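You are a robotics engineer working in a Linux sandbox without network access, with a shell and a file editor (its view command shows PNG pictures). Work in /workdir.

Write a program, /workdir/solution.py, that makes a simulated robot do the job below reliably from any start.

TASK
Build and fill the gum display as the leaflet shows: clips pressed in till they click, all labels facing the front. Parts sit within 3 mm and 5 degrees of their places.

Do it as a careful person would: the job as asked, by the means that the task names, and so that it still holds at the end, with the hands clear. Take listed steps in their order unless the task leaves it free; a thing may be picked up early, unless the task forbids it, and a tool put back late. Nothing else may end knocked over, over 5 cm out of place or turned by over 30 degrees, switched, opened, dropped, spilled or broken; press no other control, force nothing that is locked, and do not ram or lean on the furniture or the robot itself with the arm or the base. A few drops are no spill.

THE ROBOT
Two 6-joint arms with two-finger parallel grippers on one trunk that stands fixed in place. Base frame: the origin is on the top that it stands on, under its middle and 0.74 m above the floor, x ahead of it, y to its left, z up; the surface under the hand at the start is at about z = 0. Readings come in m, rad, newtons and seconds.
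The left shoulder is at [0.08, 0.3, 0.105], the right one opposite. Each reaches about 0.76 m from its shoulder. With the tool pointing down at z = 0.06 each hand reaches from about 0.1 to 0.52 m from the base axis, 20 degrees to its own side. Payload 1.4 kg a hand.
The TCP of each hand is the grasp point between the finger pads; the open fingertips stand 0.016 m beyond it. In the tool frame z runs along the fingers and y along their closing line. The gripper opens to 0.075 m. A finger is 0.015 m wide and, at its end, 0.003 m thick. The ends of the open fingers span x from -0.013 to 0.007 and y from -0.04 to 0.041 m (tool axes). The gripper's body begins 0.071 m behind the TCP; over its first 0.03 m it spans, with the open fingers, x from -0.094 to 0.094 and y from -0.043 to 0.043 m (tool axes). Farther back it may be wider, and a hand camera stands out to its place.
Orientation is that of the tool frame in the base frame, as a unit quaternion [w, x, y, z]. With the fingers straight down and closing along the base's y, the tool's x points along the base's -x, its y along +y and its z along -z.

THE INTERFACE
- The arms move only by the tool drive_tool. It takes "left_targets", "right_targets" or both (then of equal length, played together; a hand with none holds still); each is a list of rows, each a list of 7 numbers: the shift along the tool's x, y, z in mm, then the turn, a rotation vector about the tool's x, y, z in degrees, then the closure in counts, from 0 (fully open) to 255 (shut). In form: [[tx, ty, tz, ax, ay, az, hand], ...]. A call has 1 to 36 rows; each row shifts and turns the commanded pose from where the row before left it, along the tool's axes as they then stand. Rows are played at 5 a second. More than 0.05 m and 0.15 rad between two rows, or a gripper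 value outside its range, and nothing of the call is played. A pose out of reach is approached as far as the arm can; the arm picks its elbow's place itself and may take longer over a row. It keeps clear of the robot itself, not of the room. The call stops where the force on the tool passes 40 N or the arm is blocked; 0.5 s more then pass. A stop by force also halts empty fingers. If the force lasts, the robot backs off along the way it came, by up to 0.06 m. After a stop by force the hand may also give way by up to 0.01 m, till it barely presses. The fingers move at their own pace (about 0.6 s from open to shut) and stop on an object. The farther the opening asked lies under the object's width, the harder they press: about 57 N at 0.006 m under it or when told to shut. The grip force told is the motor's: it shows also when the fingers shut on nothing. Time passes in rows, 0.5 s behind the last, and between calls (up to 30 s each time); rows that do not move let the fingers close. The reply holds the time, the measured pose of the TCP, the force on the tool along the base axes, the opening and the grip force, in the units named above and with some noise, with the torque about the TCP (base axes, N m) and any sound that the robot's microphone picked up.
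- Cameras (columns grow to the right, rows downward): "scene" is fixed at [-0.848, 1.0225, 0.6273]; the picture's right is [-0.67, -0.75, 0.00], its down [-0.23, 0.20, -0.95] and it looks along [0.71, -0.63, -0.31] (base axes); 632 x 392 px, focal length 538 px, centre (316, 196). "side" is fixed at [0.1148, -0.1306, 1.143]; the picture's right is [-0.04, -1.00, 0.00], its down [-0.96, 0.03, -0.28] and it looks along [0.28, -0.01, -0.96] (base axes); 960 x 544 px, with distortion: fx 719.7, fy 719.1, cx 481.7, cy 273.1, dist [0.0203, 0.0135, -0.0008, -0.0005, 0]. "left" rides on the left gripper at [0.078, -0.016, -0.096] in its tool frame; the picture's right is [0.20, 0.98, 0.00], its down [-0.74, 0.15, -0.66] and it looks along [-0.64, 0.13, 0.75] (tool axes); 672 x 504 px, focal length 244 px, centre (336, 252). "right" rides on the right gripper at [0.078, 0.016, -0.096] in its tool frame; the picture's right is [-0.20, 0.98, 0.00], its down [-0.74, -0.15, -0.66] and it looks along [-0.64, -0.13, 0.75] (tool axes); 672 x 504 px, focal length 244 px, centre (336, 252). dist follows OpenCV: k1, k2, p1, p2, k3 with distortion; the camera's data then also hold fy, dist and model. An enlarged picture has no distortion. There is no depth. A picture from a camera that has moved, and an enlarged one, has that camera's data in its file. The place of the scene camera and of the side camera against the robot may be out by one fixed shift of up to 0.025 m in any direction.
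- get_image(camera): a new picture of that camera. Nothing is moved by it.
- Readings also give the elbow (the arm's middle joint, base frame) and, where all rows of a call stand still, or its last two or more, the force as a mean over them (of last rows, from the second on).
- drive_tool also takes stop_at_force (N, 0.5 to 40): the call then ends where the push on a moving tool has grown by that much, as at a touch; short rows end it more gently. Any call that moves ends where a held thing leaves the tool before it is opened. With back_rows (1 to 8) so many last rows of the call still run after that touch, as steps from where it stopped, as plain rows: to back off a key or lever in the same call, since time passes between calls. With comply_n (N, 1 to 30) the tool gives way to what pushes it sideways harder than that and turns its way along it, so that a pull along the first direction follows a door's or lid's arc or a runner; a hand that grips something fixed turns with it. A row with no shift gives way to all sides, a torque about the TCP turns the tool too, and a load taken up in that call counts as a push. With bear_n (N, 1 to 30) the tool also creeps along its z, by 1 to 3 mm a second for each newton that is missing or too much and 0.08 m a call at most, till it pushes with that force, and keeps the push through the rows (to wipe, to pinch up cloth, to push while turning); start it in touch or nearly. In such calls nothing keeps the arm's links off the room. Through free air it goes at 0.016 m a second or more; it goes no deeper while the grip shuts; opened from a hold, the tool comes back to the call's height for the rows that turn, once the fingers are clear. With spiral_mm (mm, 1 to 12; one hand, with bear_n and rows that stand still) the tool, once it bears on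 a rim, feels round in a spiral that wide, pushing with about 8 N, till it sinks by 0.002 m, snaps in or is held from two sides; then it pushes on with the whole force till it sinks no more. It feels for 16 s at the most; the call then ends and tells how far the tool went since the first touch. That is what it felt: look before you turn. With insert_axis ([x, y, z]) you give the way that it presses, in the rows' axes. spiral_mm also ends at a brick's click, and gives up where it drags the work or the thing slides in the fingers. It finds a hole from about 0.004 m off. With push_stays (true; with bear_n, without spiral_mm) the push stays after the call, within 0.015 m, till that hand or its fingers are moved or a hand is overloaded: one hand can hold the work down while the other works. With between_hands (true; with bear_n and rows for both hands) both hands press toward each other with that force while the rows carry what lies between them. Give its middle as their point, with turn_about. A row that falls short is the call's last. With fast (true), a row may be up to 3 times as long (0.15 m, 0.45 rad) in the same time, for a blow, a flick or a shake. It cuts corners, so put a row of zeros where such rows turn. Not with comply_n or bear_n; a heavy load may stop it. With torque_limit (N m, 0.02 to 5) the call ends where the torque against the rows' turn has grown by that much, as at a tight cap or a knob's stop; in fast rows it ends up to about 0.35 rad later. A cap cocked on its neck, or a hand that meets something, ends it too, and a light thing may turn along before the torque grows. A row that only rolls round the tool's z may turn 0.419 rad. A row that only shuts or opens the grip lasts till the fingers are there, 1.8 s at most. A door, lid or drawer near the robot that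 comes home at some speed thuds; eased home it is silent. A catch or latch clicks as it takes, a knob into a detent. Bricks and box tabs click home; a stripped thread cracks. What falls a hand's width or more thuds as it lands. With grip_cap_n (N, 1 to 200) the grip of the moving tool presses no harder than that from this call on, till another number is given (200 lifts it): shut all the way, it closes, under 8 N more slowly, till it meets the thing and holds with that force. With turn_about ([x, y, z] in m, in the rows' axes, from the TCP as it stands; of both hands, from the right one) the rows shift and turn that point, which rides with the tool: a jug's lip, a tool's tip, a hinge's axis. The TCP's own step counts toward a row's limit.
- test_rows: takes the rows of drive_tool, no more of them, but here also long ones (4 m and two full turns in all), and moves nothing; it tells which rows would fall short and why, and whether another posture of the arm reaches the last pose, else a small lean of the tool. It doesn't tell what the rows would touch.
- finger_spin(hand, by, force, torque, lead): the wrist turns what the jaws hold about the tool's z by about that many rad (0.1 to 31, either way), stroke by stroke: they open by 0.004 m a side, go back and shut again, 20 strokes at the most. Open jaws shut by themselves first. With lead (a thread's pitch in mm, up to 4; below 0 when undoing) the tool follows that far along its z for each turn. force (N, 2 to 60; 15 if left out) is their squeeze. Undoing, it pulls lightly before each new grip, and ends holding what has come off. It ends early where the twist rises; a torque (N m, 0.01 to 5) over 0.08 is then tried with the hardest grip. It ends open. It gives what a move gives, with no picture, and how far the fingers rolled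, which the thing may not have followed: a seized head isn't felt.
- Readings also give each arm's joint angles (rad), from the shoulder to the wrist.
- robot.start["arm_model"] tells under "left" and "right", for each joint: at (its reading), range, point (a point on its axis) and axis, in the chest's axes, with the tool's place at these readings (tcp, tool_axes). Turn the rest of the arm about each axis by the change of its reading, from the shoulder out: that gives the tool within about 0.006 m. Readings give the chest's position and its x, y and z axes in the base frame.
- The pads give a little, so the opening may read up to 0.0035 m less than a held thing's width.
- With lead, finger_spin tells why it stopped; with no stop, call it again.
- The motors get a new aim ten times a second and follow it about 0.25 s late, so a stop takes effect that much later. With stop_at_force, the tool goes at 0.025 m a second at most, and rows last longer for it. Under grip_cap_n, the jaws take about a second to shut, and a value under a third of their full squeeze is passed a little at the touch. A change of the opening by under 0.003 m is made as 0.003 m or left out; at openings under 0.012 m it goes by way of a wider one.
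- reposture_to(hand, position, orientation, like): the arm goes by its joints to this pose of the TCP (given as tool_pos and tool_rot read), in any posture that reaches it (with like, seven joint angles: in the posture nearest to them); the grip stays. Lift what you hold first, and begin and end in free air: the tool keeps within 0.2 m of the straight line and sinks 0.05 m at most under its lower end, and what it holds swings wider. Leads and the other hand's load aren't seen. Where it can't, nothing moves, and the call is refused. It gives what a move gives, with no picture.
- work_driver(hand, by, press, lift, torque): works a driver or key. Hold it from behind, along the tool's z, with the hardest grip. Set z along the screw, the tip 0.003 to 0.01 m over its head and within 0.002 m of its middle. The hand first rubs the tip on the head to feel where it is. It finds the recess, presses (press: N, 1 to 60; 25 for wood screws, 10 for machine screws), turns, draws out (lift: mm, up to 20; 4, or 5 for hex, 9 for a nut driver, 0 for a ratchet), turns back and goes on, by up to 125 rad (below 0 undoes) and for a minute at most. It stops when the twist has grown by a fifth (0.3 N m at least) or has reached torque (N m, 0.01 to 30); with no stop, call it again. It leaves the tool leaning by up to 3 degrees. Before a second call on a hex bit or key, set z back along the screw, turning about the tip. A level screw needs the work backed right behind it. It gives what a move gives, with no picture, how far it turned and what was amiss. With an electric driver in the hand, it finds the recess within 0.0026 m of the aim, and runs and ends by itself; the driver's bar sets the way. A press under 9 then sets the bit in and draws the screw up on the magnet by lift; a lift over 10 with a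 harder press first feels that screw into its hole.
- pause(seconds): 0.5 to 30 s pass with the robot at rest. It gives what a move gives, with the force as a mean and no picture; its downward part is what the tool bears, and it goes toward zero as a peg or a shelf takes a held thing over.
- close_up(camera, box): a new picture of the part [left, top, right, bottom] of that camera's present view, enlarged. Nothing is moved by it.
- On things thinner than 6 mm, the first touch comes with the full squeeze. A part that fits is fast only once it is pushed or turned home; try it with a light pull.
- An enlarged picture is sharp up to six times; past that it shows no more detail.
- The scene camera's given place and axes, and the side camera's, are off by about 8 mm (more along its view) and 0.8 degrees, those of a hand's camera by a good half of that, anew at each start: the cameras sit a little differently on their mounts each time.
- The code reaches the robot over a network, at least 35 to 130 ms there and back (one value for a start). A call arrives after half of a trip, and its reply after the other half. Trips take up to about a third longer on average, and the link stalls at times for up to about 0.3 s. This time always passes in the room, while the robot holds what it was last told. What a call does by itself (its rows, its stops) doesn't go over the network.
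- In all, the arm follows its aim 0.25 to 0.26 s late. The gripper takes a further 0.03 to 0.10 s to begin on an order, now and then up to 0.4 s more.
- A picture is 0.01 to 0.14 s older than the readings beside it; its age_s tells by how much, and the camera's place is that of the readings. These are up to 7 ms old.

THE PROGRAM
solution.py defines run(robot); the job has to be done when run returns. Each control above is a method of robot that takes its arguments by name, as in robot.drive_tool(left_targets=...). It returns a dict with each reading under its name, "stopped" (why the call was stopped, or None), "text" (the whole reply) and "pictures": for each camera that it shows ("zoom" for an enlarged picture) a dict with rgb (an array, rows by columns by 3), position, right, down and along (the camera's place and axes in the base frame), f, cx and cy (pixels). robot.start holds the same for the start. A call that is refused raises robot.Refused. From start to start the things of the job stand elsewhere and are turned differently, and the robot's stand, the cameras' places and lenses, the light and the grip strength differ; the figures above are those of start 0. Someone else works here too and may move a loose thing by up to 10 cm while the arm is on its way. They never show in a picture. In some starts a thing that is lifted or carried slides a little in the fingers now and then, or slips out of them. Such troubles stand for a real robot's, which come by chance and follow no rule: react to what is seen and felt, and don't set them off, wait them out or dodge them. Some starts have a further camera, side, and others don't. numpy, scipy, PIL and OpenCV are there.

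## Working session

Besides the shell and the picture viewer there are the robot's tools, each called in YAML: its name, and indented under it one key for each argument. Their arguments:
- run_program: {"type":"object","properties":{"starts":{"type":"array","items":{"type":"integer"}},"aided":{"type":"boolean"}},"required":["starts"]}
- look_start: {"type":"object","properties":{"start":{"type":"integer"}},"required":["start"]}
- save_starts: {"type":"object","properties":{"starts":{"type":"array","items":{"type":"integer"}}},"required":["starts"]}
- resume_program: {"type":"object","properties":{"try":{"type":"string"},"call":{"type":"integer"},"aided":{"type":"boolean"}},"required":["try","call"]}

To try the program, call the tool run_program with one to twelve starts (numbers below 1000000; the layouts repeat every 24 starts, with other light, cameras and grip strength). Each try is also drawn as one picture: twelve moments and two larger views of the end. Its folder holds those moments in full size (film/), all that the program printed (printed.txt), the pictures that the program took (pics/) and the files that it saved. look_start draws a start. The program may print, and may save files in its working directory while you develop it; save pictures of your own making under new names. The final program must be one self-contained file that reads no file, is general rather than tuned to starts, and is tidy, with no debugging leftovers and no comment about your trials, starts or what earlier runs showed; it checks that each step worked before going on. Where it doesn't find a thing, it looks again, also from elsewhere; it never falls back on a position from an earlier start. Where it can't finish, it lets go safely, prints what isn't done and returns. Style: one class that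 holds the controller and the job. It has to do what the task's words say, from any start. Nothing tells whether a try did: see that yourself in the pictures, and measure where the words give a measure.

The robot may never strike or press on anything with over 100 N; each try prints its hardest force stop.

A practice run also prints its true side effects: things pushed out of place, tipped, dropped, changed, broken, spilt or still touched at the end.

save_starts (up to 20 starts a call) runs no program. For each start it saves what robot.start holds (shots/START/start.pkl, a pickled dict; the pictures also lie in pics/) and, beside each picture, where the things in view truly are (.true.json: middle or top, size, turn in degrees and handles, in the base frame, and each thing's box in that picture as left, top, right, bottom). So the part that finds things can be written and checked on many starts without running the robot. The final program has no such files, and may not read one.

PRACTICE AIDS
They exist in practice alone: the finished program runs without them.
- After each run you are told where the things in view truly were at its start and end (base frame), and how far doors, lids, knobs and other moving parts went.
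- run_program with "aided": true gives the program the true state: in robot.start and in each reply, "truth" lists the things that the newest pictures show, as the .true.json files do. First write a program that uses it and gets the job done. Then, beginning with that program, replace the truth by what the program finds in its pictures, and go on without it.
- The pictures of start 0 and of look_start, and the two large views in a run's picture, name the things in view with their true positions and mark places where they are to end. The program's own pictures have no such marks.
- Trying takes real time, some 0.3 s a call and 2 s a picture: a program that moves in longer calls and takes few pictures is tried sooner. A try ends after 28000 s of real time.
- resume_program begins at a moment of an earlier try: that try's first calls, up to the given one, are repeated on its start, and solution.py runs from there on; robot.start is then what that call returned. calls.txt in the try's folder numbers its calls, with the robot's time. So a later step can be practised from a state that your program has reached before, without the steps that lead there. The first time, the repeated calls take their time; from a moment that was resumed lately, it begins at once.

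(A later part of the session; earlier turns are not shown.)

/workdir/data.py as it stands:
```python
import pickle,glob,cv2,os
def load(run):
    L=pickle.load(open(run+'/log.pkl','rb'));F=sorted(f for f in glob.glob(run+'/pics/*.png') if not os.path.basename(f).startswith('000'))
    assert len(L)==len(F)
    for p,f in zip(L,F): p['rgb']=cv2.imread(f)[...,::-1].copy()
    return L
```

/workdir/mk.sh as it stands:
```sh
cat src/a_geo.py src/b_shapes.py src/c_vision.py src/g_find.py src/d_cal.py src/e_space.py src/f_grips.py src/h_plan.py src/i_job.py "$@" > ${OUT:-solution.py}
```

```bash
cd /workdir && sed -n 330,614p src/i_job.py; cat src/z_dev.py src/r_all.py src/r_survey.py
```

```text
        for T in holder.pose @ turn(2, [0, np.pi], 0.004 * Z):
            plate = apply(T, block(range(-80, 81, 8), [0], range(125, 166, 5)) * MM)[:, None]
            share = [from_above(view, kind.colour, plate)[0].mean() for view in views
                     if apply(inv(T), view.pose[:3, 3])[1] < -0.03]
            best = max(best, (max(share, default=0), T), key=lambda item: item[0])
        if best[0] > 0.2:
            self.things.append(Record(kind=kind, pose=best[1]))
            self.polish(self.things[-1], views, spread([6, 6, 2], [0.5, 0.5, 3]))
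        return best[0] > 0.2

    def loose(self):
        return [thing for thing in self.things
                if thing.kind.grips and not any(place.thing is thing for place in self.places)]

    def follow(self, thing, view):
        """Moves a loose part to where a view shows it, at its place or near it."""
        self.cover([view], thing)
        centre, best = centre_of(thing), 0.2
        for spot in [centre] + spots(thing.kind, [view], centre * [1, 1, 0], (0.15, 0.15))[:4]:
            scores, poses = match(thing.kind, [view], spot)
            scores -= norm((spot - centre)[:2]) + 0.04 * norm(gap(poses, thing.pose)[:, 3:]).clip(max=1.5)
            if scores.max() > best:
                best, found = scores.max(), poses[scores.argmax()]
            if best > 0.5:
                break
        if best > 0.2:
            thing.pose = found

    def inspect(self, arm, thing):
        """Takes a close look at a loose part and its neighbours; from elsewhere again if it does not show."""
        before, in_holder = [], centre_of(thing)[2] > 0.07
        for _ in range(3):
            self.go_and_see(arm, thing, before)
            view = self.look(arm)
            for each in sorted(self.loose(), key=lambda each: each is thing):
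                if norm(centre_of(each) - centre_of(thing)) < 0.2 and centre_of(each)[2] < 0.07:
                    self.follow(each, view)
            view, guesses = self.look(arm, corners_of(thing)), [thing.pose] * 4
            if not in_holder:
                self.cover([view], thing)
                guesses = likeliest(*match(thing.kind, [view], centre_of(thing)), 5)
            fit = self.fit(view, thing, spread([4, 4, 3], [1, 1, 4]), guesses)
            if fit.quality > GOOD_FIT:
                thing.pose = fit.pose
                return
        self.things = [each for each in self.things if each is not thing]
        raise RuntimeError(f"the {thing.kind.name} is not where it was")

    # ------------------------------------------------------------ planning

    def grip_costs(self, arm, grips, thing, T, place=None):
        """What it costs to take or leave a part at pose T with each grip; infinite where that cannot be done."""
        holds = stacked(grips, "pose")
        tools, backs = T @ holds, T @ holds @ stacked(grips, "back")
        lift = shift(self.base.pose[:3, :3] @ ENTRY) if place else LIFT
        costs = reach_costs(arm, tools, backs, lift @ tools)
        for width in np.unique(stacked(grips, "width")[np.isfinite(costs)]):
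            chosen = np.isfinite(costs) & (stacked(grips, "width") == width)
            q = np.linspace(*inverse(arm.hand, np.array([tools[chosen], backs[chosen]])), 3).reshape(-1, 6)
            opening = width + (RELEASE_PLAY if place else GRIP_PLAY)
            whole, others = self.space(arm, opening, [thing]), self.space(arm, opening, [thing, self.base])
            whole.floor, others.floor = apply(T, thing.kind.shape.corners)[:, 2].min(), -0.015
            free = np.where(room(whole, q) > 0.001, room(others, q), 0)
            costs[chosen] += crowding(free.reshape(3, -1).min(0))
        if place and place.clips:
            chosen = np.isfinite(costs)
            q = inverse(arm.hand, tools[chosen])
            lean = PRESS_FORCES[-1] * lean_per_newton(arm.hand, q, inv(holds[chosen])[:, :3, 3])
            costs[chosen] += 3 * norm(lean[:, 3:]) + 20 * (0.03 - slack(read_joints(arm.errors, q) + lean)).clip(0)
        return np.where(stacked(grips, "seats") | (not place), costs, np.inf)

    def free_stations(self, thing):
        """The costs of the grips at the stations on the table, where there is room for the part."""
        stations = thing.kind.stations
        obstacles = FIXTURES + obstacles_of(each for each in self.things if each is not thing)
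        free = clearance(apply(stations.table, thing.kind.points[::4]), 0, obstacles, enough=0.06)
        return stations.table_costs + np.float32(2 * crowding(free - 0.02))[:, None]

    def meeting(self, thing, costs, *hands):
        """The best station in the air at which two (arm, grip) can both hold a part, or None."""
        air = thing.kind.stations.air
        costs = costs + 8 * (0.2 - norm(air[:, :2, 3] - self.base.pose[:2, 3])).clip(0)
        for T in air[np.argsort(costs)[:min(40, np.isfinite(costs).sum())]]:
            ways = [inverse(arm.hand, T @ grip.pose @ shift(np.outer([0, 0.6, 1.3], grip.back[:3, 3])))
                    for arm, grip in hands]
            fine = all(slack(read_joints(arm.errors, q)).min() > 0.03 for (arm, _), q in zip(hands, ways))
            for (arm, grip), q, (other, its_grip), its_q in zip(hands, ways, hands[::-1], ways[::-1]):
                space = self.space(arm, grip.width + GRIP_PLAY, [thing], apply(inv(grip.pose), thing.kind.points))
                fine = fine and room(space, q).min() > ROOM
                space.tool, space.obstacles = tool_balls(grip.width + GRIP_PLAY), []
                space.other = arm_balls(other.hand, its_q[0], tool_balls(its_grip.width))
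                fine = fine and room(space, q).min() > 0.003
                space.tool = HAND_BALLS
                fine = fine and room(space, q).min() > 0.012
            if fine:
                return T
        return None

    def plan(self, thing, place):
        """The first step of the cheapest way to bring a part to its place, or None if there is no way.

        A step names the arm and its grip, and where the part goes: into its place, to the taker or onto the table.
        """
        kind, arms = thing.kind, list(self.arms.values())
        kind.stations = kind.stations or make_stations(kind, arms, self.rng)
        hands = [(arm, grip) for arm in arms for grip in kind.grips]
        holder = next((arm for arm in arms if arm.load is thing), None)
        if holder:
            held = next(k for k, (arm, grip) in enumerate(hands) if arm is holder and grip is holder.grip.pattern)
            hands[held] = holder, holder.grip
            start = np.where(np.arange(len(hands)) == held, 0, np.inf)
        else:
            start = np.concatenate([self.grip_costs(arm, kind.grips, thing, thing.pose) for arm in arms])
        goals = place.pose @ kind.twins
        finish = np.array([np.concatenate([
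            self.grip_costs(arm, [grip for each, grip in hands if each is arm], thing, self.base.pose @ goal, place)
            for arm in arms]) for goal in goals])
        holding = np.array([grip.cost for _, grip in hands])
        table, pairs = self.free_stations(thing), kind.stations.pair_costs.copy()
        for _ in range(150):
            chain, cost = cheapest_chain(start, finish.min(0), holding, table, pairs)
            if not np.isfinite(cost):
                break
            steps = []
            for (this, station), (then, _) in zip(chain, chain[1:]):
                if station is None:
                    T = self.meeting(thing, kind.stations.air_costs[:, [this, then]].sum(1), hands[this], hands[then])
                    steps.append(Record(action="pass", pose=T, taker=hands[then]) if T is not None else None)
                    if T is None:
                        pairs[this, then] = np.inf
                else:
                    T = kind.stations.table[station]
                    possible = np.isfinite([self.grip_costs(arm, kind.grips, thing, T) for arm in arms]).ravel()
                    table[station, ~possible] = np.inf
                    steps.append(Record(action="rest", pose=T) if possible[[this, then]].all() else None)
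            steps.append(Record(action="seat", pose=goals[finish[:, chain[-1][0]].argmin()]))
            if all(steps):
                steps[0].arm, steps[0].grip = hands[chain[0][0]]
                steps[0].cost = cost
                return steps[0]
        return None

    # ------------------------------------------------------------ handling the parts

    def grasp(self, arm, thing, grip, standoff, prior):
        """Comes up to a part, looks at it once more and closes the fingers on it."""
        arm.asked_opening = grip.width + GRIP_PLAY
        self.travel(arm, self.posture(arm, thing.pose @ grip.pose @ grip.back @ shift(-standoff * Z)))
        T = self.tool(arm) @ self.measure(arm, thing, prior) @ grip.pose
        self.slide(arm, T @ grip.back @ shift(0.013 * Z))
        self.settle(arm, T, np.array([FINGER_TIP * Z]), 1.2 * MM, 4)
        miss = gap(inv(T) @ self.tool(arm), np.eye(4)) * [1, 0, 1, 0, 1, 0]
        self.set_opening(arm, 0)
        if not max(grip.width - 4 * MM, 0.6 * MM) < arm.opening < grip.width + 2.5 * MM:
            raise RuntimeError(f"the fingers did not get the {thing.kind.name}")
        arm.load, arm.grip = thing, Record(**{**vars(grip), "pose": grip.pose @ nudge(np.eye(4), miss), "pattern": grip})

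    def let_go(self, arm):
        """Takes the push off the held part, opens and backs away from it."""
        self.drive(arm, paced(arm.hand, [arm.aim, arm.q], 0.02))
        arm.load = None
        self.set_opening(arm, arm.grip.width + RELEASE_PLAY)
        self.slide(arm, self.tool(arm) @ arm.grip.back)

    def pick(self, arm, thing, grip):
        self.make_way(arm)
        self.grasp(arm, thing, grip, 0, spread(3, 1))
        self.slide(arm, LIFT @ self.tool(arm), step=0.01)
        self.measure_load(arm)

    def hand_over(self, giver, T, taker, grip):
        self.travel(giver, self.posture(giver, T @ giver.grip.pose))
        self.grasp(taker, giver.load, grip, 0.008, spread(4, 1.5))
        self.let_go(giver)
        self.park(giver)
        self.measure_load(taker)

    def set_down(self, arm, T):
        thing, tool = arm.load, T @ arm.grip.pose
        self.travel(arm, self.posture(arm, LIFT @ tool))
        self.slide(arm, shift(0.008 * Z) @ tool)
        self.press(arm, tool, 2)
        self.let_go(arm)
        thing.pose = T

    def lower_into(self, arm, place, goal):
        """Sets the held part into its place by sight; returns the tool's pose with the part home."""
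        self.travel(arm, self.posture(arm, self.base.pose @ shift(ENTRY) @ goal @ arm.grip.pose))
        base = self.base.pose
        for _ in range(5):
            self.slide(arm, base @ shift([0, -0.001, place.depth + 0.013]) @ goal @ arm.grip.pose)
            self.measure_load(arm)
            base = self.tool(arm) @ self.measure(arm, self.base, spread(3, 0.7))
            home = base @ goal @ arm.grip.pose
            corners = place.kind.shape.corners
            sole = apply(inv(arm.grip.pose), corners[corners[:, 2] < MM])
            self.slide(arm, shift((place.depth + 0.007) * Z) @ home, 1.0)
            self.settle(arm, shift((place.depth + 0.003) * Z) @ home, sole, np.array([0.7, 0.7, 2.5]) * MM, 6)
            place.clicked = self.press(arm, home, 4 if place.depth else 1.5)
            height = (apply(self.tool(arm), sole) - apply(home, sole))[:, 2].mean()
            if place.clicked or height < 2.6 * MM:
                return home
        raise RuntimeError(f"the {place.kind.name} does not go into its place")

    def seat(self, arm, place, goal):
        thing, home = arm.load, self.lower_into(arm, place, goal)
        if place.clips:
            place.clicked = place.clicked or any(self.press(arm, home, force) for force in PRESS_FORCES)
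        self.let_go(arm)
        place.thing, thing.pose = thing, self.base.pose @ goal

    # ------------------------------------------------------------ the job

    def advance(self, place):
        """Takes up a part for a place, and seats it or leaves it where it can be taken better."""
        things = [thing for thing in self.loose() if thing.kind is place.kind]
        if not things:
            self.take_stock(self.survey(0.35))
            raise RuntimeError(f"no {place.kind.name} was in sight")
        plans = [(self.plan(thing, place), thing) for thing in things]
        step, thing = min(plans, key=lambda item: item[0].cost if item[0] else np.inf)
        self.inspect(step.arm if step else self.arms["left" if thing.pose[1, 3] > 0 else "right"], thing)
        for _ in range(6):
            step = self.plan(thing, place)
            if not step:
                break
            if not step.arm.load:
                self.pick(step.arm, thing, step.grip)
            elif step.action == "pass":
                self.hand_over(step.arm, step.pose, *step.taker)
            elif step.action == "rest":
                return self.set_down(step.arm, step.pose)
            else:
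                return self.seat(step.arm, place, step.pose)
        raise RuntimeError(f"no way to bring the {place.kind.name} to its place")

    def recover(self):
        """Gets both hands empty and clear after a step has gone wrong."""
        for arm in sorted(self.arms.values(), key=lambda arm: bool(arm.load)):
            if arm.load and arm.opening < 0.6 * MM:
                arm.load.pose, arm.load = shift(centre_of(arm.load) * [1, 1, 0]) @ arm.load.kind.rests[0], None
            if arm.load:
                self.put_away(arm)
            elif not arm.asked_opening:
                self.set_opening(arm, arm.opening + GRIP_PLAY)
            self.park(arm)

    def put_away(self, arm):
        """Sets the held part down on a free spot of the table."""
        thing, stations = arm.load, arm.load.kind.stations
        column = [each is arm and grip is arm.grip.pattern for each in self.arms.values() for grip in thing.kind.grips]
        costs = self.free_stations(thing)[:, column.index(True)] + 3 * norm(stations.table[:, :3, 3] - thing.pose[:3, 3])
        for T in stations.table[np.argsort(costs)[:60]]:
            if np.isfinite(self.grip_costs(arm, [arm.grip], thing, T)):
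                return self.set_down(arm, T)
        self.let_go(arm)

    def prepare(self):
        for arm in self.arms.values():
            path = [arm.q, raised(self.space(arm, 0), arm.q, 0.07), np.r_[arm.q[0], -0.1, 1.5, 1.4, 0, arm.q[5]]]
            self.drive(arm, paced(arm.hand, path))
        for arm in self.arms.values():
            self.park(arm)
        views = self.survey()
        self.learn_cameras(views)
        self.find_base(views)
        self.take_stock(views)

    def build(self):
        self.prepare()
        for place in self.places:
            for _ in range(6):
                try:
                    self.advance(place)
                except (RuntimeError, self.robot.Refused) as trouble:
                    print(trouble)
                    self.recover()
                if place.thing:
                    break
        for arm in self.arms.values():
            self.park(arm)


def run(robot):
    DisplayBuilder(robot).build()


# ======================= development hooks
import pickle,time,traceback,functools
np.set_printoptions(precision=2,suppress=True,linewidth=200)
U=np.r_[[1e3]*3,[180/np.pi]*3]
class Taped:
    def __init__(s,robot):
        s.robot=robot;s.start=robot.start;s.Refused=robot.Refused;s.n=0;s.t=0;s.wait=0;s.last=robot.start
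        s.f=open('tape.pkl','wb') if not hasattr(robot,'offline') else None;s.put('start',{},robot.start)
    def put(s,name,k,r):
        if s.f: pickle.dump((name,k,{**r,'pictures':{c:{a:b for a,b in p.items() if a!='rgb'} for c,p in (r.get('pictures') or {}).items()}}),s.f);s.f.flush()
    def __getattr__(s,name):
        def call(**k):
            t=time.time();s.n+=1
            try: r=getattr(s.robot,name)(**k)
            except s.Refused as e: s.put(name,k,{'refused':str(e)});raise
            s.wait+=time.time()-t;s.put(name,k,r);s.t=r.get('time_s',s.t)
            if 'left_opening' in r: s.last=r
            return r
        return call
def xyz(T): return '(%d,%d,%d y%d t%d)'%(*(T[:3,3]*1e3),np.arctan2(T[1,0],T[0,0])/DEG,np.arccos(np.clip(T[2,2],-1,1))/DEG)
def gname(g): T=g.pose;return 'tip(%d,%d,%d) dir%s w%d'%(*(apply(T,FINGER_TIP*Z)*1e3),T[:3,2].round(1),g.width*1e3)
class Dev(DisplayBuilder):
    def __init__(s,robot):
        s.log=open('log.txt','w');s.t0=time.time();super().__init__(Taped(robot))
    def p(s,*a): print('%d %.0fs'%(s.robot.n,s.robot.t),*a,file=s.log,flush=True)
    def drive(s,arm,Q):
        try: return super().drive(arm,Q)
        finally:
            r=s.robot.last
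            if r.get('stopped') or r.get('heard'): s.p('  !!',r.get('stopped'),r.get('heard'))
            extra=[l for l in r['text'].split('\n') if l and not l.startswith(('left_','right_','chest','time_s','heard'))]
            if extra!=getattr(s,'extra',None) and len(' '.join(extra))>30: s.p('  text',' '.join(extra)[:300])
            s.extra=extra
    def travel(s,arm,q):
        super().travel(arm,q);e=abs(arm.q-arm.aim).max()/DEG
        if e>2.5: s.p('  LAG',arm.hand,(arm.q-arm.aim)/DEG)
    def fit(s,view,thing,prior,guesses=None):
        f=super().fit(view,thing,prior,guesses);sh=thing.kind.shape
        s.p('   fit',view.hand[0],thing.kind.name,'q%.2f'%f.quality,(gap(f.pose,thing.pose,sh.centre)*U).round(1),'sd',(np.sqrt(np.diag(f.covariance))*U).round(1))
        im=view.rgb.astype(np.uint8)[...,::-1].copy()
        for u in outline(sh,f.pose,view,s.blockers(view,thing)).pixels: cv2.circle(im,tuple((u*8).round().astype(int)),7,(0,0,255),-1,cv2.LINE_AA,3)
        cv2.imwrite('fit_%04d_%s.jpg'%(s.robot.n,thing.kind.name.split()[-1]),im)
        return f
    def take_stock(s,views):
        super().take_stock(views);s.p('stock',len(s.things),*['%s%s'%(t.kind.name,xyz(t.pose)) for t in s.things]);s.p('errors',*[a.errors[:6]*2 for a in s.arms.values()])
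        pickle.dump([(t.kind.name,t.pose) for t in s.things],open('stock%d.pkl'%sum(bool(p.thing) for p in s.places),'wb'))
    def plan(s,thing,place):
        t=time.time();r=super().plan(thing,place)
        s.p(' plan',thing.kind.name,xyz(thing.pose),r and '%s %s %s %s cost %.1f'%(r.arm.hand,gname(r.grip),r.action,xyz(r.pose),r.cost),'%.1fs'%(time.time()-t));return r
    def settle(s,arm,T,points,*a):
        n=s.robot.n;super().settle(arm,T,points,*a);s.p('  settle',s.robot.n-n,(gap(s.tool(arm),T,points.mean(0))*U).round(1))
    def press(s,arm,T,force):
        r=super().press(arm,T,force);s.p('  press',force,r,(gap(arm.grip.pose@inv(T)@s.tool(arm)@inv(arm.grip.pose),np.eye(4))*U).round(1),s.robot.last[arm.hand+'_contact_force']);return r
    def set_opening(s,arm,w):
        super().set_opening(arm,w)
        if not w: s.p('  shut',arm.hand,'%.1f'%(arm.opening*1e3),s.robot.last[arm.hand+'_grip_force'])
    def grasp(s,arm,thing,grip,*a): s.p(' grasp',arm.hand,gname(grip));super().grasp(arm,thing,grip,*a)
    def advance(s,place):
        s.p('PLACE',place.kind.name,xyz(place.pose),'cpu %.0f'%(time.time()-s.t0-s.robot.wait))
        try: super().advance(place)
        except Exception as e: s.p('TROUBLE',e,[f.name for f in traceback.extract_tb(e.__traceback__)][2:]);raise
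        s.p('DONE' if place.thing else 'RESTED',place.kind.name,'clicked' if place.clicked else 'NOCLICK' if place.clips else '')
def run(robot):
    s=Dev(robot);s.build();s.p('END')
def run(robot):
    s=Dev(robot);s.prepare();s.p('cpu',time.time()-s.t0-s.robot.wait)
```

View /workdir/start0/pics/000_side.png

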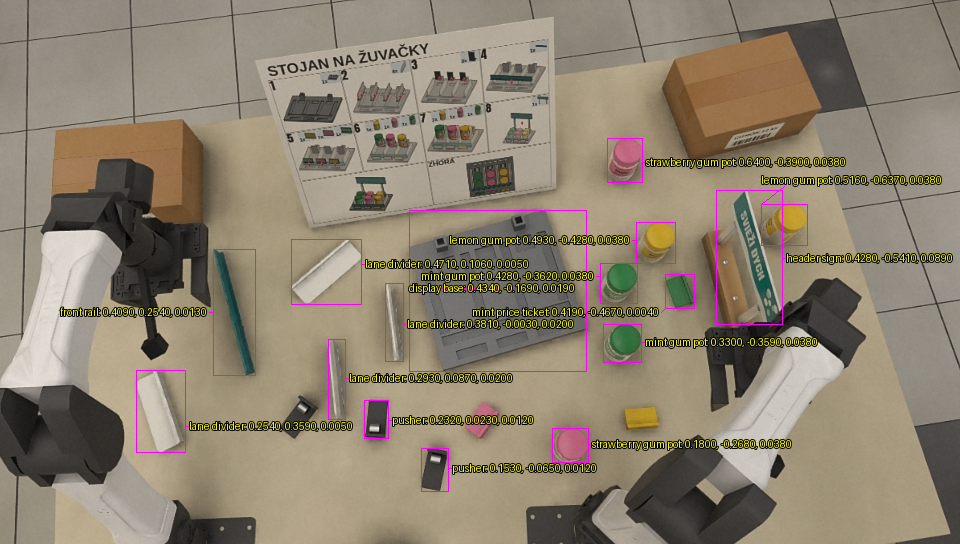

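```bash
cd /workdir && sh mk.sh src/z_dev.py src/r_survey.py && cat tr.py mont.py && ls runs | tail -20 && ls runs/012_*
```

```text
import json,glob
def truth(s):
    T={}
    for f in glob.glob(f'shots/{s}/pics/*.true.json'):
        for t in json.load(open(f))['things']:
            T[(t['name'],tuple(t.get('centre',t.get('top'))))]=t
    return sorted(T.values(),key=lambda t:t['name'])
if __name__=='__main__':
    import collections
    A=collections.defaultdict(list)
    for s in range(24):
        for t in truth(s):
            A[t['name']].append((s,t))
    for n in A:
        print(n,set(tuple(t['size']) for s,t in A[n]), set(k for s,t in A[n] for k in t))
        print('  ','; '.join(f"{s}:{int(t['centre'][0]*1000)},{int(t['centre'][1]*1000)},{int(t['centre'][2]*1000)} y{int(t['yaw'])} t{t['tilt']}" for s,t in A[n]))
import cv2,sys,numpy as np
def mont(files,out,cols=2,scale=1.0,labels=None):
    ims=[cv2.imread(f) if isinstance(f,str) else f for f in files]
    ims=[cv2.resize(i,None,fx=scale,fy=scale,interpolation=cv2.INTER_AREA if scale<1 else cv2.INTER_CUBIC) for i in ims]
    h=max(i.shape[0] for i in ims);w=max(i.shape[1] for i in ims)
    rows=(len(ims)+cols-1)//cols
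    M=np.zeros((rows*h,cols*w,3),np.uint8)
    for k,i in enumerate(ims):
        r,c=divmod(k,cols);M[r*h:r*h+i.shape[0],c*w:c*w+i.shape[1]]=i
        if labels: cv2.putText(M,str(labels[k]),(c*w+5,r*h+18),0,0.6,(0,255,255),2)
    cv2.imwrite(out,M)
if __name__=='__main__':
    import os
    mont(sys.argv[4:],sys.argv[1],int(sys.argv[2]),float(sys.argv[3]),[os.path.basename(f)[:-4] for f in sys.argv[4:]])
007_start11
007_start2
007_start3
007_start4
007_start5
007_start6
007_start7
007_start8
007_start9
008_start0
009_start0
010_start0
011_start0
012_start0
013_start0
014_start0
015_start0
015_start1
015_start3
015_start5
calls.txt
data.pkl
film
film.png
fit_004_base.jpg
fit_005_base.jpg
fit_006_base.jpg
fit_007_base.jpg
fit_008_base.jpg
fit_010_base.jpg
fit_011_base.jpg
fit_012_base.jpg
fit_013_base.jpg
fit_014_base.jpg
fit_016_far.jpg
fit_017_pre.jpg
fit_021_hand.jpg
fit_024_base.jpg
fit_024_hand2.jpg
fit_036_pressed.jpg
fit_040_far.jpg
fit_041_pre.jpg
fit_047_hand.jpg
fit_049_pre.jpg
fit_055_hand.jpg
fit_058_base.jpg
fit_058_hand2.jpg
fit_070_pressed.jpg
log.txt
pics
printed.txt
solution.py
```

run_program:
  starts: [0]

```text
start 0: the program ran to its end; ended at 116 s after 53 calls; force stops 0; side effects: none; picture: runs/016_start0/film.png
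truly, at the start (base frame, m): display base middle [0.434, -0.169, 0.019], turned -76.0 degrees; mint gum pot middle [0.428, -0.362, 0.038], turned -100.0 degrees; mint gum pot middle [0.33, -0.359, 0.038], turned 28.0 degrees; strawberry gum pot middle [0.18, -0.268, 0.038], turned -176.0 degrees; strawberry gum pot middle [0.64, -0.39, 0.038], turned 76.0 degrees; lemon gum pot middle [0.516, -0.637, 0.038], turned -28.0 degrees; lemon gum pot middle [0.493, -0.428, 0.038], turned -91.0 degrees; header sign middle [0.428, -0.541, 0.089], turned -173.0 degrees; lane divider middle [0.381, -0.003, 0.02], turned -83.0 degrees; lane divider middle [0.293, 0.087, 0.02], turned -83.0 degrees; lane divider middle [0.254, 0.359, 0.005], turned 113.0 degrees; lane divider middle [0.471, 0.106, 0.005], turned -139.0 degrees; front rail middle [0.409, 0.254, 0.013], turned 18.0 degrees; pusher middle [0.153, -0.065, 0.012], turned -103.0 degrees; mint price ticket middle [0.419, -0.467, 0.004], turned -167.0 degrees; pusher middle [0.232, 0.023, 0.012], turned 86.0 degrees
truly, at the end (base frame, m): display base middle [0.434, -0.169, 0.019], turned -76.0 degrees; mint gum pot middle [0.428, -0.362, 0.038], turned -100.0 degrees; mint gum pot middle [0.33, -0.359, 0.038], turned 28.0 degrees; strawberry gum pot middle [0.18, -0.268, 0.038], turned -176.0 degrees; strawberry gum pot middle [0.64, -0.39, 0.038], turned 76.0 degrees; lemon gum pot middle [0.516, -0.637, 0.038], turned -28.0 degrees; lemon gum pot middle [0.493, -0.428, 0.038], turned -91.0 degrees; header sign middle [0.428, -0.541, 0.089], turned -173.0 degrees; lane divider middle [0.381, -0.003, 0.02], turned -83.0 degrees; lane divider middle [0.293, 0.087, 0.02], turned -83.0 degrees; lane divider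 middle [0.254, 0.359, 0.005], turned 113.0 degrees; lane divider middle [0.471, 0.106, 0.005], turned -139.0 degrees; front rail middle [0.409, 0.254, 0.013], turned 18.0 degrees; pusher middle [0.153, -0.065, 0.012], turned -103.0 degrees; mint price ticket middle [0.419, -0.467, 0.004], turned -167.0 degrees; pusher middle [0.232, 0.023, 0.012], turned 86.0 degrees
```

```bash
cd /workdir && cat runs/016_start0/log.txt | cut -c1-900
```

```text
1 3s   text left joints allow a turn about the tool's z of: [2.094, -2.094]
2 4s   text right joints allow a turn about the tool's z of: [3.142, -1.222]
3 6s   text left joints allow a turn about the tool's z of: [2.269, -2.269]
5 9s   text right joints allow a turn about the tool's z of: [2.269, -2.269]
7 14s   text left joints allow a turn about the tool's z of: [1.745, 0.0]
11 18s   text left joints allow a turn about the tool's z of: [1.571, 0.0]
13 20s   text left joints allow a turn about the tool's z of: [1.92, 0.0]
15 26s   text left joints allow a turn about the tool's z of: [0.0, -1.745]
17 28s   text left joints allow a turn about the tool's z of: [0.0, -4.189]
19 33s   text left joints allow a turn about the tool's z of: [2.269, -2.269]
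20 37s   text right joints allow a turn about the tool's z of: [0.0, -1.745]
22 39s   text right joints allow a turn about the tool's z of: [0.0, -1.571]
24 41s   text right joints allow a turn about the tool's z of: [0.0, -4.189]
26 43s   text right joints allow a turn about the tool's z of: [0.0, -1.92]
28 49s   text right joints allow a turn about the tool's z of: [1.745, 0.0]
30 52s   text right joints allow a turn about the tool's z of: [1.92, 0.0]
31 52s    fit l base q0.63 [   6.2    3.3  -17.6   -2.1    6.4 -175.3] sd [0.3 1.1 1.  0.1 0.1 0.1]
31 52s    fit l base q0.85 [  1.2  -5.4 -17.5  -0.5  -2.6 176.7] sd [0.1 0.3 0.5 0.1 0.2 0.1]
31 52s    fit l base q0.84 [  -6.7    0.9   -0.6    1.4    0.4 -176. ] sd [0.3 0.2 0.5 0.1 0.1 0.1]
31 52s    fit r base q0.46 [  0.7  20.7 -20.1  -2.8   1.3 178.3] sd [0.3 0.5 0.7 0.2 0.2 0.1]
31 52s    fit r base q0.82 [  -4.4    5.2   -6.2    3.6   -5.1 -178.1] sd [0.2 0.2 0.5 0.2 0.2 0.1]
31 52s    fit r base q0.86 [  -2.9    1.8   11.2    5.9   -0.1 -178.2] sd [0.1 0.1 0.4 0.3 0.3 0.1]
31 52s    fit r base q0.84 [  -3.9   -0.7    4.     1.     1.2 -178.7] sd [0.1 0.1 0.4 0.3 0.2 0.1]
31 52s    fit r base q0.70 [ -4.5  11.5   2.8   2.4  -4.  -89.7] sd [0.8 1.  2.1 1.1 1.1 0.3]
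31 52s    fit l leaflet q0.84 [-17.9 -26.6  -0.8   1.   -0.4  -0.6] sd [3.1 0.6 5.8 0.2 0.8 0.2]
31 52s    fit r leaflet q0.79 [-14.  -20.6  -3.9   0.3  -0.2  -1.3] sd [0.5 0.8 0.5 0.4 0.4 0.3]
31 52s    fit l leaflet q0.85 [-29.5 -13.6  -2.6   2.4  -2.8  -0.7] sd [0.5 0.3 0.3 0.1 0.2 0.1]
31 52s    fit r sign q0.83 [ 1.8  3.4  1.4 -0.4 -0.4 -1.2] sd [1.2 1.  2.4 0.3 0.5 0.3]
31 52s    fit l sign q0.49 [ 10.8 -21.   -2.5  -0.7   1.7   3.3] sd [0.5 2.4 1.  0.8 0.4 1.3]
31 52s    fit r sign q0.80 [ 1.7  0.7 -0.9 -0.1  0.8 -2.1] sd [0.3 0.3 0.8 0.2 0.2 0.1]
31 52s stock 23 base(427,-176,0 y-76 t0) leaflet(573,-78,0 y-83 t0) carton(623,413,0 y90 t0) carton(708,-600,0 y105 t0) holder(410,-551,0 y7 t0) sign(412,-551,4 y-173 t0) lemon pot(478,-437,0 y14 t0) mint pot(320,-363,0 y0 t0) divider(483,112,7 y-52 t99) strawberry ticket(207,-152,7 y-45 t99) strawberry pot(625,-404,0 y0 t0) lemon pot(495,-646,0 y29 t0) strawberry pot(169,-269,0 y0 t0) mint pot(415,-369,0 y0 t0) mint ticket(407,-490,7 y-165 t103) pusher(175,-71,12 y-105 t90) lemon ticket(191,-389,7 y-90 t99) pusher(257,120,12 y-135 t90) pusher(201,22,12 y90 t90) divider(380,-9,0 y7 t0) divider(287,81,0 y7 t0) divider(254,379,7 y14 t99) rail(405,250,0 y14 t0)
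31 52s errors [ 0.26 -0.11 -0.87  0.42  1.16 -1.93] [-1.47  0.42 -0.86  3.09  0.41  2.46]
32 67s   text right joints allow a turn about the tool's z of: [2.269, -2.269]
33 70s   text left joints allow a turn about the tool's z of: [3.316, -0.873]
34 70s    fit l base q0.88 [ 3.2  0.8  7.1 -1.2  0.5 -0. ] sd [0.1 0.1 0.2 0.1 0.1 0. ]
35 77s   text left joints allow a turn about the tool's z of: [0.0, -4.189]
36 77s    fit l base q0.86 [3.7 1.5 2.3 0.4 0.  0.2] sd [0.  0.1 0.1 0.  0.1 0. ]
37 79s   text left joints allow a turn about the tool's z of: [0.873, 0.0]
37 79s   LAG left [ 0.26 -2.75  4.67 -2.73  0.65  0.52]
38 79s    fit l base q0.87 [3.3 4.3 2.7 0.2 0.5 0.4] sd [0.1 0.  0.1 0.  0.1 0. ]
39 84s   text left joints allow a turn about the tool's z of: [0.0, -1.222]
40 84s    fit l base q0.91 [ 0.8  0.9  1.5 -0.2  0.1  0. ] sd [0.  0.  0.1 0.  0.  0. ]
41 87s   text left joints allow a turn about the tool's z of: [0.873, 0.0]
42 87s    fit l base q0.86 [2.  3.2 1.6 0.1 0.1 0.3] sd [0.1 0.  0.1 0.1 0.  0. ]
43 92s   text left joints allow a turn about the tool's z of: [2.269, -2.269]
44 95s   text right joints allow a turn about the tool's z of: [1.396, -2.793]
45 95s    fit r base q0.88 [ 1.8 -0.1  1.2  0.   0.2 -0.1] sd [0.  0.1 0.1 0.  0.  0. ]
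46 102s   text right joints allow a turn about the tool's z of: [3.84, -0.349]
47 102s    fit r base q0.88 [ 0.4  1.5  1.6  0.3  0.4 -0.3] sd [0.1 0.  0.1 0.1 0.  0. ]
48 108s   text right joints allow a turn about the tool's z of: [0.0, -4.189]
49 108s    fit r base q0.91 [ 0.8 -3.6  0.6  0.3  0.5 -0.3] sd [0.  0.1 0.1 0.  0.1 0. ]
50 113s   text right joints allow a turn about the tool's z of: [2.618, -1.571]
51 113s    fit r base q0.88 [ 0.3 -0.6  0.3  0.2  0.6 -0.1] sd [0.  0.1 0.1 0.1 0.1 0. ]
52 116s   text right joints allow a turn about the tool's z of: [0.873, 0.0]
53 116s    fit r base q0.89 [0.2 0.7 0.7 0.3 0.3 0.1] sd [0.  0.  0.1 0.  0.1 0. ]
53 116s    fit l leaflet q0.85 [-22.8  -4.3  -0.4   1.8  -0.6  -0.8] sd [2.4 0.5 4.8 0.2 0.8 0.2]
53 116s    fit r leaflet q0.74 [-18.8  -5.5   4.7   0.5  -0.7  -1. ] sd [0.6 1.6 1.  0.8 0.5 0.5]
53 116s    fit l leaflet q0.74 [-25.7  -2.1   9.9   0.7  -1.9  -1.1] sd [0.6 0.4 0.3 0.1 0.4 0.1]
53 116s    fit r sign q0.83 [ 0.3  1.   0.9 -0.6 -0.6 -1.1] sd [1.2 1.  2.4 0.3 0.5 0.3]
53 116s    fit l sign q0.78 [ 0.8  2.2 -6.6 -0.5  0.7 -3.2] sd [0.5 2.3 0.9 0.8 0.3 1. ]
53 116s    fit r sign q0.80 [-0.8 -2.5 -0.8 -0.5  0.8 -2.1] sd [0.3 0.3 0.9 0.2 0.2 0.1]
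53 116s stock 23 base(430,-178,0 y-77 t0) leaflet(571,-85,0 y-83 t0) carton(623,403,0 y90 t0) carton(720,-608,0 y97 t0) holder(413,-551,0 y7 t0) sign(413,-550,4 y-174 t0) divider(489,112,7 y-52 t99) mint pot(320,-367,0 y0 t0) mint pot(417,-373,0 y0 t0) lemon pot(480,-441,0 y0 t0) strawberry pot(628,-407,0 y0 t0) lemon pot(495,-648,0 y14 t0) mint ticket(410,-494,7 y-165 t103) divider(270,341,7 y-157 t99) strawberry pot(170,-270,0 y14 t0) divider(380,-9,0 y7 t0) pusher(203,22,12 y90 t90) pusher(180,-71,12 y-105 t90) lemon ticket(194,-390,7 y-90 t99) strawberry ticket(210,-153,7 y135 t103) divider(297,85,0 y7 t0) pusher(259,123,12 y-135 t90) rail(411,250,0 y14 t0)
53 116s errors [-1.2  -0.67  0.33 -1.42  0.05 -3.17] [-1.62  0.48 -0.52  2.55  0.56  2.24]
53 116s cpu 26.110883474349976
```

```bash
cd /workdir && ls runs/016_start0 runs/016_start0/pics | head -80 | tr '\n' ' ' && cat dv.py && python -c "
import pickle
f=open('runs/016_start0/tape.pkl','rb')
for i in range(40):
    n,k,r=pickle.load(f)
    if i in (4,37): print(n,str(k)[:300],r['text'])
"
```

```text
runs/016_start0: calls.txt film film.png fit_0031_base.jpg fit_0031_leaflet.jpg fit_0031_sign.jpg fit_0034_base.jpg fit_0036_base.jpg fit_0038_base.jpg fit_0040_base.jpg fit_0042_base.jpg fit_0045_base.jpg fit_0047_base.jpg fit_0049_base.jpg fit_0051_base.jpg fit_0053_base.jpg fit_0053_leaflet.jpg fit_0053_sign.jpg log.txt pics printed.txt solution.py stock0.pkl  runs/016_start0/pics: 000_left.json 000_left.png 000_right.json 000_right.png 000_scene.json 000_scene.png 000_side.json 000_side.png 010_left.json 010_left.png 012_left.json 012_left.png 014_left.json 014_left.png 017_left.json 017_left.png 020_left.json 020_left.png 022_left.json 022_left.png 026_right.json 026_right.png 029_right.json 029_right.png 031_right.json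 031_right.png 033_right.json 033_right.png 036_right.json 036_right.png 038_right.json 038_right.png 042_zoom.json 042_zoom.png 045_zoom.json 045_zoom.png 047_zoom.json 047_zoom.png 050_zoom.json 050_zoom.png 052_zoom.json 052_zoom.png 056_zoom.json 056_zoom.png 059_zoom.json 059_zoom.png 062_zoom.json 062_zoom.png 064_zoom.json 064_zoom.png 067_zoom.json 067_zoom.png # dev helpers
import pickle,glob,os,sys,time
for f in ('a_geo','b_shapes','c_vision','d_cal'): exec(open(f'/workdir/src/{f}.py').read())
from mont import mont
from data import load
from tr import truth
np.set_printoptions(precision=2,suppress=True,linewidth=200)
U=np.r_[[1e3]*3,[180/np.pi]*3]
def campose(p):
    u,_,vt=np.linalg.svd(np.c_[p['right'],p['down'],p['along']]);return pose(u@vt,p['position'])
def mkview(p,table=None):
    h=p['cam'];C=campose(p)
    return Record(rgb=p['rgb'].astype(np.float32),focal=p['f'],centre=np.array([p['cx'],p['cy']])-.5,pose=C,hand=h,q=inverse(h,C@inv(nominal_mount(h))),opening=p['r'][h+'_opening'],table=table,tones=None,maps={},name=p['name'],thing=p.get('thing'))
def draw(view,items,covered=None,crop=None,scale=1):
    im=(view.rgb/view.table.mean()*170).clip(0,255).astype(np.uint8)[...,::-1].copy()
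    if covered is None: covered=np.zeros(im.shape[:2],np.uint8)
    L=[outline(s,T,view,covered) for s,T in items];o=np.zeros(2)
    if crop:
        P=np.concatenate([l.pixels for l in L]+[np.zeros((0,2))])
        if not len(P): P=np.array([[0,0],[672,504]])
        c=(P.min(0)+P.max(0))/2;w=max(np.ptp(P,axis=0).max()*.6,30);o=c-w;scale=crop/2/w
        im=cv2.warpAffine(im,np.c_[np.eye(2)*scale,-o*scale],(crop,crop),flags=cv2.INTER_CUBIC)
    elif scale!=1: im=cv2.warpAffine(im,np.c_[np.eye(2)*scale,o],(int(672*scale),int(504*scale)),flags=cv2.INTER_CUBIC)
    for l in L:
        for u,sg in zip(l.pixels,l.signed): cv2.circle(im,tuple(((u-o)*scale*8).round().astype(int)),7,(0,0,255) if sg else (255,80,0),-1,cv2.LINE_AA,3)
    return im
def views_of(s,run='007'):
    V=[mkview(p) for p in load(f'runs/{run}_start{s}')]
    for h in SIDE:
        t=table_colour([v for v in V if v.hand==h and v.name=='survey'])
        for v in V:
            if v.hand==h: v.table=exposed(t,v.rgb)
    return V
from scipy.spatial import cKDTree
import inspect
def defaults(fn): return {k:v.default for k,v in inspect.signature(fn).parameters.items()}
def tune(fn,P,cases,free=None,rounds=8,damp=1.0,minq=0.0):
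    """cases: Records with pose, guess, prior, sights"""
    P=dict(P);free=free or list(P)
    for it in range(rounds):
        sh=fn(**P);eps=.02;alt=[fn(**{**P,k:P[k]+eps}).edges for k in free];trees=[cKDTree(a[:,:3]) for a in alt]
        H=np.eye(len(free))*damp;g=np.zeros(len(free));Q=[]
        for c in cases:
            r=refine(sh,c.pose,c.guess,c.prior,c.sights);c.pose=T=r.pose;c.q=r.quality;Q.append(r.quality)
            if r.quality<minq: continue
            seen=[l for l in (outline(sh,T,*s) for s in c.sights) if len(l.points)>5]
            if not seen: continue
            J=np.concatenate([line_jacobian(l,T,sh.centre) for l in seen]);pts=np.concatenate([l.points for l in seen])
            reach=5 if it<rounds//2 else 2.5
            off,cl=np.concatenate([nearest_edges(l,reach) for l in seen],1)
            K=[]
            for a,t in zip(alt,trees):
                d,i=t.query(pts);dp=(a[i,:3]-pts)*(d<eps*3e-3)[:,None];K.append(dot(J[:,:3],dp@T[:3,:3].T)/eps)
            K=np.array(K).T;sc=np.maximum(reach/2.5,0.3*MM*norm(J[:,:3]));w=cl/(1+(off/sc)**2)**(1 if it<rounds//2 else 2)/sc**2
            A=J.T@(J*w[:,None])+np.linalg.inv(c.prior);B=J.T@(K*w[:,None]);b=J.T@(w*off)+np.linalg.inv(c.prior)@gap(c.guess,T,sh.centre)
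            H+=K.T@(K*w[:,None])-B.T@np.linalg.solve(A,B);g+=K.T@(w*off)-B.T@np.linalg.solve(A,b)
        st=np.linalg.solve(H,g).clip(-1.5,1.5)
        for k,x in zip(free,st): P[k]+=1.3*x
        if it in (0,rounds//2,rounds-2,rounds-1): print('q %.3f'%np.mean(Q),' '.join(f'{k}={P[k]:.2f}' for k in free))
    print('sd',np.sqrt(np.diag(np.linalg.inv(H))))
    return P
def cases(k):
    C=pickle.load(open(f'cases_{k}.pkl','rb'))
    for c in C:
        for v,_ in c.sights: v.rgb=v.rgb.astype(np.float32)
    return C
def show(C,sh,n=8,crop=400,cols=4,out='v/a.png'):
    mont([draw(c.sights[0][0],[(sh,c.pose)],c.sights[0][1],crop=crop) for c in C[:n]],out,cols,labels=['%d %.2f'%(c.s,c.q) for c in C[:n]])
def cal_views(s,only='survey'):
    arms,B=pickle.load(open('arms.pkl','rb'))[s]
    V=[v for v in views_of(s) if only is None or v.name==only]
    for v in V:
        a=arms[v.hand];v.tool=forward(v.hand,true_joints(a.errors,v.q));v.pose=v.tool@a.mount
        v.covered=cv2.dilate(paint(v,gripper_solids(v.opening),v.tool),np.ones((int(v.focal/35),)*2,np.uint8))
    return V,B
def tri(obs):
    A=np.zeros((3,3));b=np.zeros(3)
    for v,u in obs:
        d=unit(rays(v,u));P=np.eye(3)-np.outer(d,d);A+=P;b+=P@v.pose[:3,3]
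    return np.linalg.solve(A,b)
def bgr(v): return v.rgb.astype(np.uint8)[...,::-1].copy()Traceback (most recent call last):
  File "<string>", line 3, in <module>
    f=open('runs/016_start0/tape.pkl','rb')
FileNotFoundError: [Errno 2] No such file or directory: 'runs/016_start0/tape.pkl'
```

```bash
cd /workdir && cat runs/016_start0/printed.txt | head; head -c 1500 runs/016_start0/calls.txt; ls -la runs/016_start0; du -sh runs/016_start0; df -h . | tail -1; cat runs/016_start0/pics/042_zoom.json; ls -la runs/012_start0 | head -8
```

```text
1 2.6 s drive_tool
2 4.1 s drive_tool
3 6.3 s drive_tool
4 7.1 s reposture_to
5 9.3 s drive_tool
6 10.1 s reposture_to
7 14.3 s drive_tool
8 14.4 s get_image
9 16.1 s drive_tool
10 16.2 s get_image
11 18.0 s drive_tool
12 18.1 s get_image
13 19.9 s drive_tool
14 20.0 s get_image
15 26.4 s drive_tool
16 26.5 s get_image
17 28.5 s drive_tool
18 28.6 s get_image
19 33.2 s drive_tool
20 37.3 s drive_tool
21 37.4 s get_image
22 39.0 s drive_tool
23 39.1 s get_image
24 40.9 s drive_tool
25 41.0 s get_image
26 42.9 s drive_tool
27 43.0 s get_image
28 49.4 s drive_tool
29 49.5 s get_image
30 51.5 s drive_tool
31 51.6 s get_image
32 66.8 s drive_tool
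33 70.2 s drive_tool
34 70.3 s close_up
35 76.8 s drive_tool
36 76.9 s close_up
37 79.4 s drive_tool
38 79.5 s close_up
39 83.9 s drive_tool
40 84.0 s close_up
41 86.9 s drive_tool
42 87.0 s close_up
43 92.2 s drive_tool
44 94.8 s drive_tool
45 94.9 s close_up
46 101.6 s drive_tool
47 101.7 s close_up
48 107.6 s drive_tool
49 107.7 s close_up
50 112.8 s drive_tool
51 112.9 s close_up
52 115.9 s drive_tool
53 116.0 s close_up
total 3120
drwxr-xr-x  4 agent agent    4096 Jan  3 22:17 .
drwxr-xr-x 29 agent agent    4096 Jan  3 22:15 ..
-rw-r--r--  1 agent agent    1079 Jan  1  1970 calls.txt
drwxr-xr-x  2 agent agent    4096 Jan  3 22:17 film
-rw-r--r--  1 agent agent 1550434 Jan  1  1970 film.png
-rw-r--r--  1 agent agent  101258 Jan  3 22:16 fit_0031_base.jpg
-rw-r--r--  1 agent agent   90457 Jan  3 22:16 fit_0031_leaflet.jpg
-rw-r--r--  1 agent agent  101498 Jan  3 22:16 fit_0031_sign.jpg
-rw-r--r--  1 agent agent   84525 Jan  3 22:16 fit_0034_base.jpg
-rw-r--r--  1 agent agent   82467 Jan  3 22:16 fit_0036_base.jpg
-rw-r--r--  1 agent agent   87148 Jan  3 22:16 fit_0038_base.jpg
-rw-r--r--  1 agent agent   91050 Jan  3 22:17 fit_0040_base.jpg
-rw-r--r--  1 agent agent   93500 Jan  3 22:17 fit_0042_base.jpg
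-rw-r--r--  1 agent agent  106300 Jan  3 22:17 fit_0045_base.jpg
-rw-r--r--  1 agent agent  123476 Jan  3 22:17 fit_0047_base.jpg
-rw-r--r--  1 agent agent  115953 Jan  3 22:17 fit_0049_base.jpg
-rw-r--r--  1 agent agent  108227 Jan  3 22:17 fit_0051_base.jpg
-rw-r--r--  1 agent agent  102205 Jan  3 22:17 fit_0053_base.jpg
-rw-r--r--  1 agent agent   90419 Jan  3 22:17 fit_0053_leaflet.jpg
-rw-r--r--  1 agent agent  101481 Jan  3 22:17 fit_0053_sign.jpg
-rw-r--r--  1 agent agent    6516 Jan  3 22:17 log.txt
drwxr-xr-x  2 agent agent    4096 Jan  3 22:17 pics
-rw-r--r--  1 agent agent       0 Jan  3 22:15 printed.txt
-rw-r--r--  1 agent agent   94288 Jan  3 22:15 solution.py
-rw-r--r--  1 agent agent    4023 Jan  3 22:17 stock0.pkl
19M	runs/016_start0
/dev/vda        252G  2.5G   79G   4% /
{"position": [0.2908, -0.0056, 0.3006], "right": [-0.7257, 0.6319, -0.272], "down": [0.6019, 0.7746, 0.1939], "along": [0.3333, -0.0231, -0.9425], "f": 428.6, "cx": 470.0, "cy": 403.4, "age_s": 0.033}total 3856
drwxr-xr-x  4 agent agent    4096 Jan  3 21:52 .
drwxr-xr-x 29 agent agent    4096 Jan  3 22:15 ..
-rw-r--r--  1 agent agent    2086 Jan  1  1970 calls.txt
-rw-r--r--  1 agent agent   20705 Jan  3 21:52 data.pkl
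drwxr-xr-x  2 agent agent    4096 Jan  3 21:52 film
-rw-r--r--  1 agent agent 1596995 Jan  1  1970 film.png
-rw-r--r--  1 agent agent  116109 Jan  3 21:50 fit_004_base.jpg
```

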